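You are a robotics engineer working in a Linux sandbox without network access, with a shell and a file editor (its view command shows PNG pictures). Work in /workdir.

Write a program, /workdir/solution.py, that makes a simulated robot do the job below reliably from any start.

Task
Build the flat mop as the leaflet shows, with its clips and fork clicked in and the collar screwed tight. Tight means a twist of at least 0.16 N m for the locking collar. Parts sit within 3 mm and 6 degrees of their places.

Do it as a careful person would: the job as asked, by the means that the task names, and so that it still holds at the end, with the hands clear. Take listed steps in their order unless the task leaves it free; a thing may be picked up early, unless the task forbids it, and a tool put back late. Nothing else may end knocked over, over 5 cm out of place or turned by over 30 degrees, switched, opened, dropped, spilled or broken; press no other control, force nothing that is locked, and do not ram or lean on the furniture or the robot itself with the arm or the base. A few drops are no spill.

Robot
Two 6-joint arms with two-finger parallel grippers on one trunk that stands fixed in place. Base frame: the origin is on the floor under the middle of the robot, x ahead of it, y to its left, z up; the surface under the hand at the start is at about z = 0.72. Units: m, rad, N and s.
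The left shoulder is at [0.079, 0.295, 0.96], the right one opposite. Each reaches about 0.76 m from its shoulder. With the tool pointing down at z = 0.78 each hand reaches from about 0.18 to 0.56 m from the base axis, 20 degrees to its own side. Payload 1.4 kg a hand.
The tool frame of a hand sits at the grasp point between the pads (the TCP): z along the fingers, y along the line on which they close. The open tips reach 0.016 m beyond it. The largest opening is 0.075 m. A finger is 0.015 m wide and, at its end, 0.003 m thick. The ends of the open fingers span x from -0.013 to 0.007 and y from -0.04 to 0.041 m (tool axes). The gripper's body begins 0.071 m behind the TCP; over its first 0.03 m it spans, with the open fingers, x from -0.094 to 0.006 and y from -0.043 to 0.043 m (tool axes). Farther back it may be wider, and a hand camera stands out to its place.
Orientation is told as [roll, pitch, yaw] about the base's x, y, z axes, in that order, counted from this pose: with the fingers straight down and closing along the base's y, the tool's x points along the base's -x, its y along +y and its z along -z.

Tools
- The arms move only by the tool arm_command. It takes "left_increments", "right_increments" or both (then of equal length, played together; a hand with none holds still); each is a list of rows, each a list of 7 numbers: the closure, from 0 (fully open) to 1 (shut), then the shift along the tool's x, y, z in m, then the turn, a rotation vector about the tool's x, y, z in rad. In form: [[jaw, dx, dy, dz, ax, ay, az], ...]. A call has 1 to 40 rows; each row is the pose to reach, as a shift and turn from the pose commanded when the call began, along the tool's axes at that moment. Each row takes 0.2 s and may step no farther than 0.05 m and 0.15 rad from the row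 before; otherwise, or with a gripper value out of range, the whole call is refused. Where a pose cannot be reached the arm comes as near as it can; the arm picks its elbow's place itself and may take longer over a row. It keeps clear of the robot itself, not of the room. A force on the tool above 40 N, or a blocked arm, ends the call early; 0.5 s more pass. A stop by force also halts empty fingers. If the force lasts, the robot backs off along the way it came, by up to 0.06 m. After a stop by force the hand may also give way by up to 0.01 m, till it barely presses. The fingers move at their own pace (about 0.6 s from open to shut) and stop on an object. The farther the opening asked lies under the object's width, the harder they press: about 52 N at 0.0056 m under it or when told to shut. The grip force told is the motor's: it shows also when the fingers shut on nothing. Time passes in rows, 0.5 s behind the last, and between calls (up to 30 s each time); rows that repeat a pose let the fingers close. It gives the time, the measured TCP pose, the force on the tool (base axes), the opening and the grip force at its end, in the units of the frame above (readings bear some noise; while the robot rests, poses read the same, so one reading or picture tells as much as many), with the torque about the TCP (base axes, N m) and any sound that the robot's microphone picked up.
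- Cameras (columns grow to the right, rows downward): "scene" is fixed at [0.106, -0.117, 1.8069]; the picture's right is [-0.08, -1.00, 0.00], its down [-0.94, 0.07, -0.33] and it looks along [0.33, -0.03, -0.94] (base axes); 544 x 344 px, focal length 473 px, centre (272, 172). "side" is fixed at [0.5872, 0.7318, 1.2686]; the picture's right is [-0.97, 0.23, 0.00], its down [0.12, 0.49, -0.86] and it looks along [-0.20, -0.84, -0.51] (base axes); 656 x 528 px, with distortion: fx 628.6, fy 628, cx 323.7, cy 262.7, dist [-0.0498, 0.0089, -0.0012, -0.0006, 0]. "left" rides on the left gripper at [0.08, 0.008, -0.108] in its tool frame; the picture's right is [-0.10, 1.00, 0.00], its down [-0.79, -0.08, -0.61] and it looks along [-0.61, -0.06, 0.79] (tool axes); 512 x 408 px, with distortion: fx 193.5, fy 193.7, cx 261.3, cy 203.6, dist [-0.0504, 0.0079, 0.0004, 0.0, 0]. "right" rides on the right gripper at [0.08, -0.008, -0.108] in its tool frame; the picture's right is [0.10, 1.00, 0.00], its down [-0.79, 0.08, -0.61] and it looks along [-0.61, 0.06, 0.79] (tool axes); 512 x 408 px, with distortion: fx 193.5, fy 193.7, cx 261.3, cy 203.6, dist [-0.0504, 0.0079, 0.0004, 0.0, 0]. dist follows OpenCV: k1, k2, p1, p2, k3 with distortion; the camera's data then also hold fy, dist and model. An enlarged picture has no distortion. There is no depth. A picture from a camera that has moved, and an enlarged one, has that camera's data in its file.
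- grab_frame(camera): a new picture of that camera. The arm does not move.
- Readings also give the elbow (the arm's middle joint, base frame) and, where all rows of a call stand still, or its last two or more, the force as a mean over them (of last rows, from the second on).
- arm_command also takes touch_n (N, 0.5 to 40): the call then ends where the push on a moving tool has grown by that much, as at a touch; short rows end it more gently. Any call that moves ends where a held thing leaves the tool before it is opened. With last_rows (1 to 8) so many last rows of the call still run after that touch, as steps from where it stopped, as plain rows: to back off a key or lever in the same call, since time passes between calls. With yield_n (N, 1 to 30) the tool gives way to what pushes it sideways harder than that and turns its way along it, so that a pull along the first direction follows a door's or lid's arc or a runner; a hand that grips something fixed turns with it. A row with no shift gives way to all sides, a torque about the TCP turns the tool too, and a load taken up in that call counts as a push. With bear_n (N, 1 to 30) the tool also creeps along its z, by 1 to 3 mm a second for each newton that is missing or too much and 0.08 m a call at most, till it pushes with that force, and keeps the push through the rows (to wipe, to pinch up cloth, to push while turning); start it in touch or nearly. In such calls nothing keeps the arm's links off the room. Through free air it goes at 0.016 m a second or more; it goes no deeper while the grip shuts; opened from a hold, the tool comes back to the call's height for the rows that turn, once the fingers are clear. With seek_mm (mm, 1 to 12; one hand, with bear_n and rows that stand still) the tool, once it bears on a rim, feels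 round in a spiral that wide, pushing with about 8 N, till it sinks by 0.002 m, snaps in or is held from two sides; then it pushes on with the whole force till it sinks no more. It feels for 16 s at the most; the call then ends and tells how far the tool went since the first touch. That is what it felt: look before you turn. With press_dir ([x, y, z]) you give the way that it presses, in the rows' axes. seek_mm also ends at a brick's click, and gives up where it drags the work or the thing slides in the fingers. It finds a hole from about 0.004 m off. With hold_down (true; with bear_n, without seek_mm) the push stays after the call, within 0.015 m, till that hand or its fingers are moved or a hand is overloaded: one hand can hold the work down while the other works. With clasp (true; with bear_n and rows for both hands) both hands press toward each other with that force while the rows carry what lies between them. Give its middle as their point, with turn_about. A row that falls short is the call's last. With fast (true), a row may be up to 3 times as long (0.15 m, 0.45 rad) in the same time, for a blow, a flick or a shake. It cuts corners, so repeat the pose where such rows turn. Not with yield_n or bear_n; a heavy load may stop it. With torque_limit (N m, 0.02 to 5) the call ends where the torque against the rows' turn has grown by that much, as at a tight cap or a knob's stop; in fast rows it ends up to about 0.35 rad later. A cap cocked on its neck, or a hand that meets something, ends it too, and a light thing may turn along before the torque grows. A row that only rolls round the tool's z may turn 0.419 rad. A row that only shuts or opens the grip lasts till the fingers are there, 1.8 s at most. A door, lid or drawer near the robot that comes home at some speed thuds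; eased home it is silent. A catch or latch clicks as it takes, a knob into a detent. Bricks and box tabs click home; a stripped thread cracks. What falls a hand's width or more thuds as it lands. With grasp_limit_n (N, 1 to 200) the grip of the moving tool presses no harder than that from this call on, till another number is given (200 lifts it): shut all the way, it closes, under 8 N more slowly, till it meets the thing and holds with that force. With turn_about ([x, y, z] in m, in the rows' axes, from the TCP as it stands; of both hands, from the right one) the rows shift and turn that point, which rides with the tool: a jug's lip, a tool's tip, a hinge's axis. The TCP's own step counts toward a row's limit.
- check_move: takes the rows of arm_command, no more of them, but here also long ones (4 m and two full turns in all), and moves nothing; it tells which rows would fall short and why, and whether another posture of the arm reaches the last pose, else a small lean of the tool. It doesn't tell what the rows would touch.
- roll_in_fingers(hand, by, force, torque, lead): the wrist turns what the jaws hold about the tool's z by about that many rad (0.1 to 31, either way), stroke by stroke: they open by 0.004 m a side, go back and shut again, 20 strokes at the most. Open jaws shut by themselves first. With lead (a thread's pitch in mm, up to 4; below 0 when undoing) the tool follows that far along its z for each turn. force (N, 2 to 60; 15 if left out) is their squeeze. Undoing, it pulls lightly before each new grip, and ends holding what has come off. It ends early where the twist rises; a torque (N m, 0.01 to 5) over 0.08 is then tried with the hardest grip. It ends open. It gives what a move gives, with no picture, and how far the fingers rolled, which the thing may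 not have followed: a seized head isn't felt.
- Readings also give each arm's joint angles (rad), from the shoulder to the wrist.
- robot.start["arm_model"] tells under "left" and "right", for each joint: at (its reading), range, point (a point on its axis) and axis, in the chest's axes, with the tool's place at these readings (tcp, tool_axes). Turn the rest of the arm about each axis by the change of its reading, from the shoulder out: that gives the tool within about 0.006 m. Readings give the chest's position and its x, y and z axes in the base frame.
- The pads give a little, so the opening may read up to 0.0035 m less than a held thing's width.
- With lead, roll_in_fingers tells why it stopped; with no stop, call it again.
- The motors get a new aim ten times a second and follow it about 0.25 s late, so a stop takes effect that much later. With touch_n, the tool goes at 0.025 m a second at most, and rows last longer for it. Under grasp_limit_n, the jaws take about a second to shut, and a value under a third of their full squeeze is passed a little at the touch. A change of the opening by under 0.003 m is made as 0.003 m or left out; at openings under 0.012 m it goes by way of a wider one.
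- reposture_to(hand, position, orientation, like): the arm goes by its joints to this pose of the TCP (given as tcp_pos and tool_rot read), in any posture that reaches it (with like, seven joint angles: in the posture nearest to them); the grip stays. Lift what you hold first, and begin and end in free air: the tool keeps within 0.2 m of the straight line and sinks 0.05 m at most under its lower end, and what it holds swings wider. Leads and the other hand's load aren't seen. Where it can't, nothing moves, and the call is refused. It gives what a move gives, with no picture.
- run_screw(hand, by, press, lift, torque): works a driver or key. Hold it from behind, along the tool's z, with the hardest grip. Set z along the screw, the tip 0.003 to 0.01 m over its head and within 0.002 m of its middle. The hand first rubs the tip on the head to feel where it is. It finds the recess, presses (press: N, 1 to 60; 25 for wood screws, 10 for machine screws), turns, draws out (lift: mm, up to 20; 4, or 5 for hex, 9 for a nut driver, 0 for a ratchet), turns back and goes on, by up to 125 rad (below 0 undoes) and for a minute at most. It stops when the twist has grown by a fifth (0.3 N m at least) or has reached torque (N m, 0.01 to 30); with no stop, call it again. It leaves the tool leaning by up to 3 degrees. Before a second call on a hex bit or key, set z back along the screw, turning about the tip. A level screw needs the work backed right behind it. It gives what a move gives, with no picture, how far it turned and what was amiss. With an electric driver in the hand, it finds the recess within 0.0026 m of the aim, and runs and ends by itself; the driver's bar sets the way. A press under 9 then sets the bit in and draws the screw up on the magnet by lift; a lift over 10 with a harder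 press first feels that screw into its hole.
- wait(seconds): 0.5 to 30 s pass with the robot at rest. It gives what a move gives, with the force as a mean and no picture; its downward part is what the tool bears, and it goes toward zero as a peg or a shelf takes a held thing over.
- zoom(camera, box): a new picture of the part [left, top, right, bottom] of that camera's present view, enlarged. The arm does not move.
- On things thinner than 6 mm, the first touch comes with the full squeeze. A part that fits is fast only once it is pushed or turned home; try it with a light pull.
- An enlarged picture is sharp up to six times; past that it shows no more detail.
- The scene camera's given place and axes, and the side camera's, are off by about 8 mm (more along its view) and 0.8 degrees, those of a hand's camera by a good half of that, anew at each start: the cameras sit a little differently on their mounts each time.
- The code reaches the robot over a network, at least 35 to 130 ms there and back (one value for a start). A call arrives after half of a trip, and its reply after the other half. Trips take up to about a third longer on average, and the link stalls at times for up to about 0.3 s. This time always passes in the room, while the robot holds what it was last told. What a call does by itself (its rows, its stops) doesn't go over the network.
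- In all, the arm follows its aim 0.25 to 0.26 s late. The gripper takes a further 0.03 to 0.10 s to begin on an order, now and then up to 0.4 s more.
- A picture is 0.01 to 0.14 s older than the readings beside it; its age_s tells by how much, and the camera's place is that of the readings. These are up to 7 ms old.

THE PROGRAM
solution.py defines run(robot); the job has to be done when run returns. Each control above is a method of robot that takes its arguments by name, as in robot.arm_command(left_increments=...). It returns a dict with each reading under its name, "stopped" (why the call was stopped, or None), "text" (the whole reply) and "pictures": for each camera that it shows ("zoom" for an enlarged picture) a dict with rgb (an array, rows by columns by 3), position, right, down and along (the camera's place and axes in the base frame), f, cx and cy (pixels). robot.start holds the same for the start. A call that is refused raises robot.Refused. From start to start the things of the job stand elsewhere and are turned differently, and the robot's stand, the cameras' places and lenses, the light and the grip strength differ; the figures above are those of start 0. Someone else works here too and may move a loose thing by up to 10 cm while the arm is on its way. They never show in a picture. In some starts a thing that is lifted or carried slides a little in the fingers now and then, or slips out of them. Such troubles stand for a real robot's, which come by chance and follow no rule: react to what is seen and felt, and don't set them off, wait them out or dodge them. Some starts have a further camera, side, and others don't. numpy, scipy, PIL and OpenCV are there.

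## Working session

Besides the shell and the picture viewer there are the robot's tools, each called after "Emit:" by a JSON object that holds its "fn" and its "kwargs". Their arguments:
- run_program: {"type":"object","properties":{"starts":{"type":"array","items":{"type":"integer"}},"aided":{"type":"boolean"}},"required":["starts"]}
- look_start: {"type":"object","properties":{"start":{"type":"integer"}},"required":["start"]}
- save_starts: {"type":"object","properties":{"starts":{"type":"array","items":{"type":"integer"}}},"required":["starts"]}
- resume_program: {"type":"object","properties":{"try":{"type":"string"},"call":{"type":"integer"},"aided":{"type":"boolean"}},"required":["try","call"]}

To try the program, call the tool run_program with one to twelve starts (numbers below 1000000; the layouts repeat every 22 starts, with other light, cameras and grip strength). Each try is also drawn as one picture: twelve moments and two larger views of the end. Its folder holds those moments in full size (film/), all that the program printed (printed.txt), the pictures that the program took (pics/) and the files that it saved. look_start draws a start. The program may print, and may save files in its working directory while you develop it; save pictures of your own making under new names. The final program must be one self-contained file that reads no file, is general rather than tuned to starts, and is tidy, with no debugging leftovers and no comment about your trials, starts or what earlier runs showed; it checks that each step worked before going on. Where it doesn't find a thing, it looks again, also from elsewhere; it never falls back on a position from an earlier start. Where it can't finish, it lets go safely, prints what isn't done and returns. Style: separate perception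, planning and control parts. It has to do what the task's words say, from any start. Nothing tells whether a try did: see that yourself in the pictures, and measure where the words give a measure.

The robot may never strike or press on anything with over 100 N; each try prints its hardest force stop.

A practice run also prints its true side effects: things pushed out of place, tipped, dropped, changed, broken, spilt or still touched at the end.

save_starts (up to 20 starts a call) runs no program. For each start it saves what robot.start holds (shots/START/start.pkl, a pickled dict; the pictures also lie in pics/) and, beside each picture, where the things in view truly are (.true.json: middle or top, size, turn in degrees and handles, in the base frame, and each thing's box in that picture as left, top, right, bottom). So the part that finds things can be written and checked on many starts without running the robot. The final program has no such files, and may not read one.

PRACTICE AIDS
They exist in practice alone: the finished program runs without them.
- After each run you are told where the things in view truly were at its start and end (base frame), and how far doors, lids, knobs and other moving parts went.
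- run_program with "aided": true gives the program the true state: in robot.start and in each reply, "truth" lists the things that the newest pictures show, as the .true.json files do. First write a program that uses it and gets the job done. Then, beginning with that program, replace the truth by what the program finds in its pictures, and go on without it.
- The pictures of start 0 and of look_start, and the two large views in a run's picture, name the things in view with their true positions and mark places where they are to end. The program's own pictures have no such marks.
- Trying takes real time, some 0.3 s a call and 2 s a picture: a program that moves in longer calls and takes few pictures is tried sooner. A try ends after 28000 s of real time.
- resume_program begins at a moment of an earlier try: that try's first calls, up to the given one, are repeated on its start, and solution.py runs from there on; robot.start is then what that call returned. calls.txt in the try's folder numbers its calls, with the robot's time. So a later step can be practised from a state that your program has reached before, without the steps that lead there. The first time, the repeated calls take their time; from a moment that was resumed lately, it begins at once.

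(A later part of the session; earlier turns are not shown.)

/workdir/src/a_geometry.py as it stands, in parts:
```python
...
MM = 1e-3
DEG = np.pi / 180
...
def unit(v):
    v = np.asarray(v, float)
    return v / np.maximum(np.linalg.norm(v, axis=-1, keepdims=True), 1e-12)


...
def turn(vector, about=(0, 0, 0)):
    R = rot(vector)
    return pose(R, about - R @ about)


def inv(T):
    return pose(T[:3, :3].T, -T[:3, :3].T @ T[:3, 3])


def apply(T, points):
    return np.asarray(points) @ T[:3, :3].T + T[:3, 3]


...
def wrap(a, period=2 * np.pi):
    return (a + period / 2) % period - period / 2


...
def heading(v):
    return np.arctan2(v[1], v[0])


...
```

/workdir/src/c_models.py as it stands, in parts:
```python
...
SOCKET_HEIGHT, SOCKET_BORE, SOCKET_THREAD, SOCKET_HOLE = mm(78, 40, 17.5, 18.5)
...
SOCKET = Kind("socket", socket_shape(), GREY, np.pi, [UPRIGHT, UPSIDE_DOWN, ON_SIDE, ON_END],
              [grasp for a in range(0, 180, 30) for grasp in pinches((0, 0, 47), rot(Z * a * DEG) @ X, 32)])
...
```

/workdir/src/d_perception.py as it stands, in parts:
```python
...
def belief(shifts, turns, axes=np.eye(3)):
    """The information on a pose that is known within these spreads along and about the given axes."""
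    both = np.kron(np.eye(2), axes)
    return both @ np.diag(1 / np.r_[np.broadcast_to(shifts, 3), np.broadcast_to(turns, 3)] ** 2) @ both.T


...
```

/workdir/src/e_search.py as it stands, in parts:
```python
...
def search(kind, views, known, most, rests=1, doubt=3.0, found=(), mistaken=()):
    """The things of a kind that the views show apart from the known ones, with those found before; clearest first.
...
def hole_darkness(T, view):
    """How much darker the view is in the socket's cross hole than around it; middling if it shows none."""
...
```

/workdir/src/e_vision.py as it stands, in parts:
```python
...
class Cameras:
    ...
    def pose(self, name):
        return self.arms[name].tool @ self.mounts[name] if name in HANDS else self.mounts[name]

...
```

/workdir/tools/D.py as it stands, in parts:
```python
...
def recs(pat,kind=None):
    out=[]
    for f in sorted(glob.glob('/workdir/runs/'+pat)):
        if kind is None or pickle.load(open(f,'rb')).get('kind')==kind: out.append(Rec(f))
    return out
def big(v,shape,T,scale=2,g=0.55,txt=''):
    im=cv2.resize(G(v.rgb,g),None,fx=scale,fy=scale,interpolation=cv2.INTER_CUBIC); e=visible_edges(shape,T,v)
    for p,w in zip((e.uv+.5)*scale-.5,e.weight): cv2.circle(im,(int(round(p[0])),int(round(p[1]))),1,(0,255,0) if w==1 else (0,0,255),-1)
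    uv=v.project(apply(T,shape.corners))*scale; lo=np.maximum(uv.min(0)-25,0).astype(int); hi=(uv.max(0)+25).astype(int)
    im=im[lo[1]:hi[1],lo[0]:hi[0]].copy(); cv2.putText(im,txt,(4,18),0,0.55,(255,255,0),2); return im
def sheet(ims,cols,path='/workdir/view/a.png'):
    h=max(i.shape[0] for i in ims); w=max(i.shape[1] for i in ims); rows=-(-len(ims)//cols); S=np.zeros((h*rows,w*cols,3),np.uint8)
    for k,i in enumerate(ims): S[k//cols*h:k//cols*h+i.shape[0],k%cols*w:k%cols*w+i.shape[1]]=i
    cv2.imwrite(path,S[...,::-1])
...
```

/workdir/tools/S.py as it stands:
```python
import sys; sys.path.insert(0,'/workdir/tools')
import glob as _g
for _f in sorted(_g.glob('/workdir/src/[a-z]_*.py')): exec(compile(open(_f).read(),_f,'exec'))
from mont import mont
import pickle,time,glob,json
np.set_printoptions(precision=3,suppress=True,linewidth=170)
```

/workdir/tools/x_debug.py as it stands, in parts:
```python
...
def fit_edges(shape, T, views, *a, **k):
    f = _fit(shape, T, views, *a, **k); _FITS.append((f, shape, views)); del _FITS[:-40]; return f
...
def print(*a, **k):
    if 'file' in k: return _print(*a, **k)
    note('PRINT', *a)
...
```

```bash
cd /workdir; awk '/CHECKPOINT step 6/{f=1} /CHECKPOINT step 7/{f=0} f' runs/033_start27/log.txt | grep -v "settle\|slid?\|pick miss\|cmd .*| $\|CHECK\|fused\|  load" | sed 's/ [0-9]*s\]/]/; s/  */ /g' | cut -c1-150 | grep -v "\] plate" | head -60; grep "heard" runs/033_start27/log.txt | sed 's/F \[.*|//' | cut -c1-100 | tail -4; grep "SEATED \(tube\|coll\|sock\)" runs/033_start27/log.txt | cut -c1-160;  grep "\] *t " runs/033_start27/log.txt | awk '{print $NF}' | uniq -c | tr '\n' ' '
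```

```text
[381] plan r26,r26 cost 4.369 at [ 0.59 -0.11 0.74] spare 33
[387] thing 0.98 0.94 n105 pin err [ 3.2 2.5 -1.1] true [0.614, -0.088, 0.728] yaw -143.0 tilt 0 yaw 36.2
[394] plan r26 cost 1.397 at [ 0.38 -0.12 0.78] spare 191
[399] line 0 [-10.92 -2.56 -6.51] [ 2.26 -0.01 -0.64]
[406] line 1 [-1.61 -0.83 -0.21] [0.09 0.15 0.24]
[409] line 2 [-0.42 -0.3 -0.01] [ 0.13 0. -0.08]
[411] IN pin entered 7.815 of 7.000 [ 1.96 -0.4 0.2 ]
[413] IN pin entered 16.426 of 17.000 [0.9 0.43 0.1 ]
[415] IN pin entered 27.152 of 29.000 [0.65 0.68 0.4 ]
[417] IN pin entered 38.901 of 41.000 [ 2.55 -0.01 -0.5 ]
[418] LACK 6.696 [ 6. 1.1 -4. ]
[419] cmd right 5 {} F [-4.3 -1.4 5.2] T [ 0.07 -0.09 0.03] w 15.1 | heard: pop
[419] LACK 5.253 [ 4.3 1.4 -5.2] ['pop']
[426] SEATED pin [-12.24 0.05 -0.06 -20.83 -0.36 -0.06] 0.896 err [11.3 0.8 1.6] true [0.391, -0.116, 0.762] yaw -168.0 tilt 23
[435] pushed [-7.29 -2.88 -0.73] [ 3.1 0.5 -1.5]
[452] SEATED pin [-8.66 0.17 -1.11 6.41 -2.36 -0.38] 0.775 err [7.1 2. 0.6] true [0.395, -0.114, 0.763] yaw -169.0 tilt 6
[461] pushed [-7.27 -3.12 0.07] [ 2.5 0.9 -1.1]
[478] SEATED pin [-7.17 -0.63 -0.23 -5.26 -1.07 1.13] 0.883 err [6.9 1. 0.5] true [0.398, -0.113, 0.763] yaw -167.0 tilt 8
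[487] pushed [-4.01 -2.81 -0.48] [ 3.5 0.6 -1.6]
[506] SEATED pin [-4.82 -0.59 -0.06 -6.9 -1.8 0.87] 0.775 err [4.7 1.9 0.1] true [0.401, -0.113, 0.763] yaw -167.0 tilt 7
[508] SEATED socket [ 0.02 -0.01 1.35 0.43 0.66 1.27] 0.903 err [-0.1 -0. -1.5] true [0.416, -0.109, 0.784] yaw 13.0 tilt 0
[508] plan l-14,l-11 cost 0.291 at [ 0.37 -0.12 0.78] spare 72
[515] thing 0.94 0.90 n35 pin err [1.7 1. 0.4] true [0.401, -0.113, 0.763] yaw -167.0 tilt 7 yaw 13.3
[524] plan l-11 cost 0.214 at [ 0.38 -0.12 0.78] spare 44
[529] line 0 [-11.82 5.85 -6.32] [-1.45 -1.06 -0.13]
[534] line 1 [ 0.43 0.03 -0.09] [-0.23 -0.11 0.3 ]
[536] IN pin entered 2.332 of 7.000 [ 0.94 -3.27 -0.2 ]
[543] line 0 [-11.26 4.97 -7.87] [-1.74 -1.3 -0.12]
[550] line 1 [ 0.18 -0.15 0.09] [ 0.14 -0.08 0.24]
[550] hop [1.1 0. ]
[554] IN pin entered 6.809 of 7.000 [ 0.75 -3.22 -0.71]
[556] IN pin entered 16.486 of 17.000 [ 0.55 -0.32 -0.5 ]
[558] IN pin entered 29.107 of 29.000 [ 1.37 -2.23 -0.11]
[560] IN pin entered 42.529 of 41.000 [ 0.88 -2.64 -0.61]
[561] LACK -0.367 [ 2.9 -2.7 0.3]
[562] LACK -0.775 [ 2.5 -2. -1.4] []
[567] SEATED pin [ -0.58 0.4 -0.64 -19.78 -0.3 -2.05] 0.953 err [ 0.6 -0.5 0.5] true [0.404, -0.111, 0.763] yaw -170.0 tilt 22
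[584] SEATED pin [-0.26 0.19 -0.36 10.28 -0.51 -0.71] 0.939 err [-0. -0.9 0.4] true [0.405, -0.111, 0.763] yaw -169.0 tilt 10
[599] SEATED pin [-0.27 0.05 -0.45 -1.52 0.13 -0.35] 0.962 err [ 0.1 -1.1 0.5] true [0.405, -0.111, 0.763] yaw -169.0 tilt 3
[601] SEATED socket [ 0.7 0.07 0.9 0.15 -0.31 -0. ] 0.693 err [-0.7 -1.9 -1.2] true [0.416, -0.108, 0.784] yaw 11.0 tilt 0
[161 20s]   cmd left 1 {}  heard: snap
[250 24s]   cmd left 6 {}  heard: snap / stopped in row 6 (left hand): the arm was blocked; the comm
[333 31s]   cmd right 6 {}  heard: snap
[419 39s]   cmd right 5 {}  heard: pop
[381 35s] SEATED socket [ 0.16 -0.59  0.56  0.05 -0.63  0.56] 0.718 err [ 2.3 -0.3 -0.6] true [0.412, -0.111, 0.783] yaw 14.0 tilt 0
[508 45s] SEATED socket [ 0.02 -0.01  1.35  0.43  0.66  1.27] 0.903 err [-0.1 -0.  -1.5] true [0.416, -0.109, 0.784] yaw 13.0 tilt 0
[601 52s] SEATED socket [ 0.7   0.07  0.9   0.15 -0.31 -0.  ] 0.693 err [-0.7 -1.9 -1.2] true [0.416, -0.108, 0.784] yaw 11.0 tilt 0
[635 55s] SEATED tube [ 0.27  0.48  2.09  0.17 -0.11 -0.19] 0.858 err [ 1.7 -2.2 -1.8] true [0.416, -0.108, 0.889] yaw -33.0 tilt 0
[721 66s] SEATED collar [ 0.17 -0.14  9.99 -0.61 -0.03 -0.17] 0.755 err [ 0.4 -2.1 -9.8] true [0.416, -0.109, 0.827] yaw -111.0 tilt 0
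[1050 75s] SEATED collar [ 0.26  0.01  0.42  1.15 -0.41  0.2 ] 0.895 err [ 1.2  0.6 -0.5] true [0.416, -0.108, 0.818] yaw -109.0 tilt 0
      6 0.827      21 0.826      22 0.825      24 0.824      22 0.823      23 0.822      22 0.821      21 0.820      22 0.819      22 0.818 
```

```bash
cd /workdir; cat > tools/s6.py <<'F'
from D import *
import re
ims=[]
for r in recs('0[23]*/rec/*_thing.pkl','socket'):
    m=re.search(r'yaw (\S+) tilt (\S+)',r.truth)
    if not m: continue
    ty=float(m[1]); T=r.result
    if abs(wrap(heading(T[:3,0])-ty*DEG,np.pi))>45*DEG: T=T@turn(Z*np.pi/2)
    prior=belief((0.02,0.02,2.5*MM),(0.6*DEG,0.6*DEG,0.3))
    a=fit_edges(SOCKET.shape,T,[r.view],prior,2*MM,r.blockers); b=fit_edges(SOCKET.shape,T@turn(Z*np.pi/2),[r.view],prior,2*MM,r.blockers)
    e=unit(apply(inv(a.pose),r.view.eye)-SOCKET_HOLE*Z)
    d=(hole_darkness(a.pose,r.view),hole_darkness(b.pose,r.view))
    print(r.file[14:].replace('/rec/',' ')[:-10],'eye',np.abs(e).round(2),'sup %.2f %.2f'%(a.support,b.support),'dark %.2f %.2f'%d,'yawerr %.1f'%np.degrees(wrap(heading(a.pose[:3,0])-ty*DEG,np.pi)),'WRONG'*(d[0]<=d[1]))
    if d[0]-d[1]<0.25: im=big(r.view,SOCKET.shape,a.pose,2,0.6,r.file[18:25]); s=min(400/im.shape[0],400/im.shape[1]); ims.append(cv2.resize(im,None,fx=s,fy=s))
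sheet(ims[-10:],5)
F
tools/py tools/s6.py
```

```text
025_start1 253 eye [0.37 0.03 0.93] sup 0.89 0.98 dark 0.49 0.15 yawerr -0.4 
025_start1 257 eye [0.23 0.3  0.93] sup 0.96 0.94 dark 0.15 0.15 yawerr -1.1 WRONG
025_start3 268 eye [0.79 0.08 0.6 ] sup 0.82 0.83 dark 1.16 0.15 yawerr -1.1 
025_start3 272 eye [0.8  0.05 0.59] sup 0.82 0.84 dark 1.28 0.15 yawerr -0.1 
025_start5 293 eye [0.29 0.63 0.73] sup 0.91 0.78 dark 0.15 0.03 yawerr -0.3 
025_start5 299 eye [0.58 0.38 0.72] sup 0.78 0.77 dark 0.95 -0.01 yawerr -1.2 
025_start6 306 eye [0.02 0.68 0.74] sup 0.93 0.80 dark 0.15 0.04 yawerr 4.9 
025_start6 310 eye [0.02 0.7  0.71] sup 0.90 0.78 dark 0.15 0.03 yawerr 4.7 
026_start2 363 eye [0.   0.34 0.94] sup 0.97 0.86 dark 0.15 0.15 yawerr -0.6 WRONG
027_start10 363 eye [0.02 0.34 0.94] sup 0.96 0.88 dark 0.15 0.15 yawerr -0.9 WRONG
027_start7 346 eye [0.16 0.31 0.94] sup 0.93 0.86 dark 0.15 0.15 yawerr -0.4 WRONG
027_start8 307 eye [0.28 0.74 0.61] sup 0.90 0.77 dark 0.15 0.02 yawerr 0.2 
027_start8 313 eye [0.67 0.4  0.63] sup 0.87 0.85 dark 1.02 0.10 yawerr 1.1 
031_start10 442 eye [0.01 0.34 0.94] sup 0.97 0.83 dark 0.15 0.15 yawerr -1.2 WRONG
031_start11 366 eye [0.18 0.28 0.95] sup 0.98 0.93 dark 0.15 0.15 yawerr 0.4 WRONG
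031_start13 274 eye [0.05 0.22 0.97] sup 0.91 0.92 dark 0.15 0.15 yawerr -0.1 WRONG
031_start13 278 eye [0.   0.13 0.99] sup 0.93 0.94 dark 0.15 0.15 yawerr 26.0 WRONG
031_start13 283 eye [0.56 0.23 0.8 ] sup 0.86 0.90 dark 0.60 0.15 yawerr 1.4 
031_start13 287 eye [0.55 0.27 0.79] sup 0.86 0.87 dark 0.57 0.15 yawerr 1.0 
031_start14 250 eye [0.28 0.47 0.84] sup 0.89 0.80 dark 0.15 0.12 yawerr -0.5 
031_start9 257 eye [0.28 0.26 0.92] sup 0.95 0.94 dark 0.15 0.15 yawerr -0.8 WRONG
033_start22 284 eye [0.   0.85 0.53] sup 0.87 0.75 dark 0.15 -0.10 yawerr 0.9 
033_start23 417 eye [0.44 0.8  0.41] sup 0.11 0.12 dark -0.00 0.03 yawerr -1.3 WRONG
033_start23 436 eye [0.19 0.34 0.92] sup 0.98 0.91 dark 0.15 0.15 yawerr -0.4 WRONG
033_start24 302 eye [0.28 0.11 0.95] sup 0.19 0.18 dark 0.15 0.15 yawerr -39.4 WRONG
033_start24 321 eye [0.02 0.37 0.93] sup 0.96 0.86 dark 0.15 0.06 yawerr -0.1 
033_start25 272 eye [0.84 0.08 0.54] sup 0.78 0.79 dark 1.26 0.15 yawerr -1.3 
033_start25 276 eye [0.85 0.02 0.52] sup 0.81 0.79 dark 1.23 0.15 yawerr 0.3 
033_start26 341 eye [0.35 0.03 0.94] sup 0.88 0.98 dark 0.15 0.15 yawerr -0.6 WRONG
033_start27 344 eye [0.68 0.41 0.61] sup 0.80 0.75 dark 1.17 0.02 yawerr -1.2 
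```

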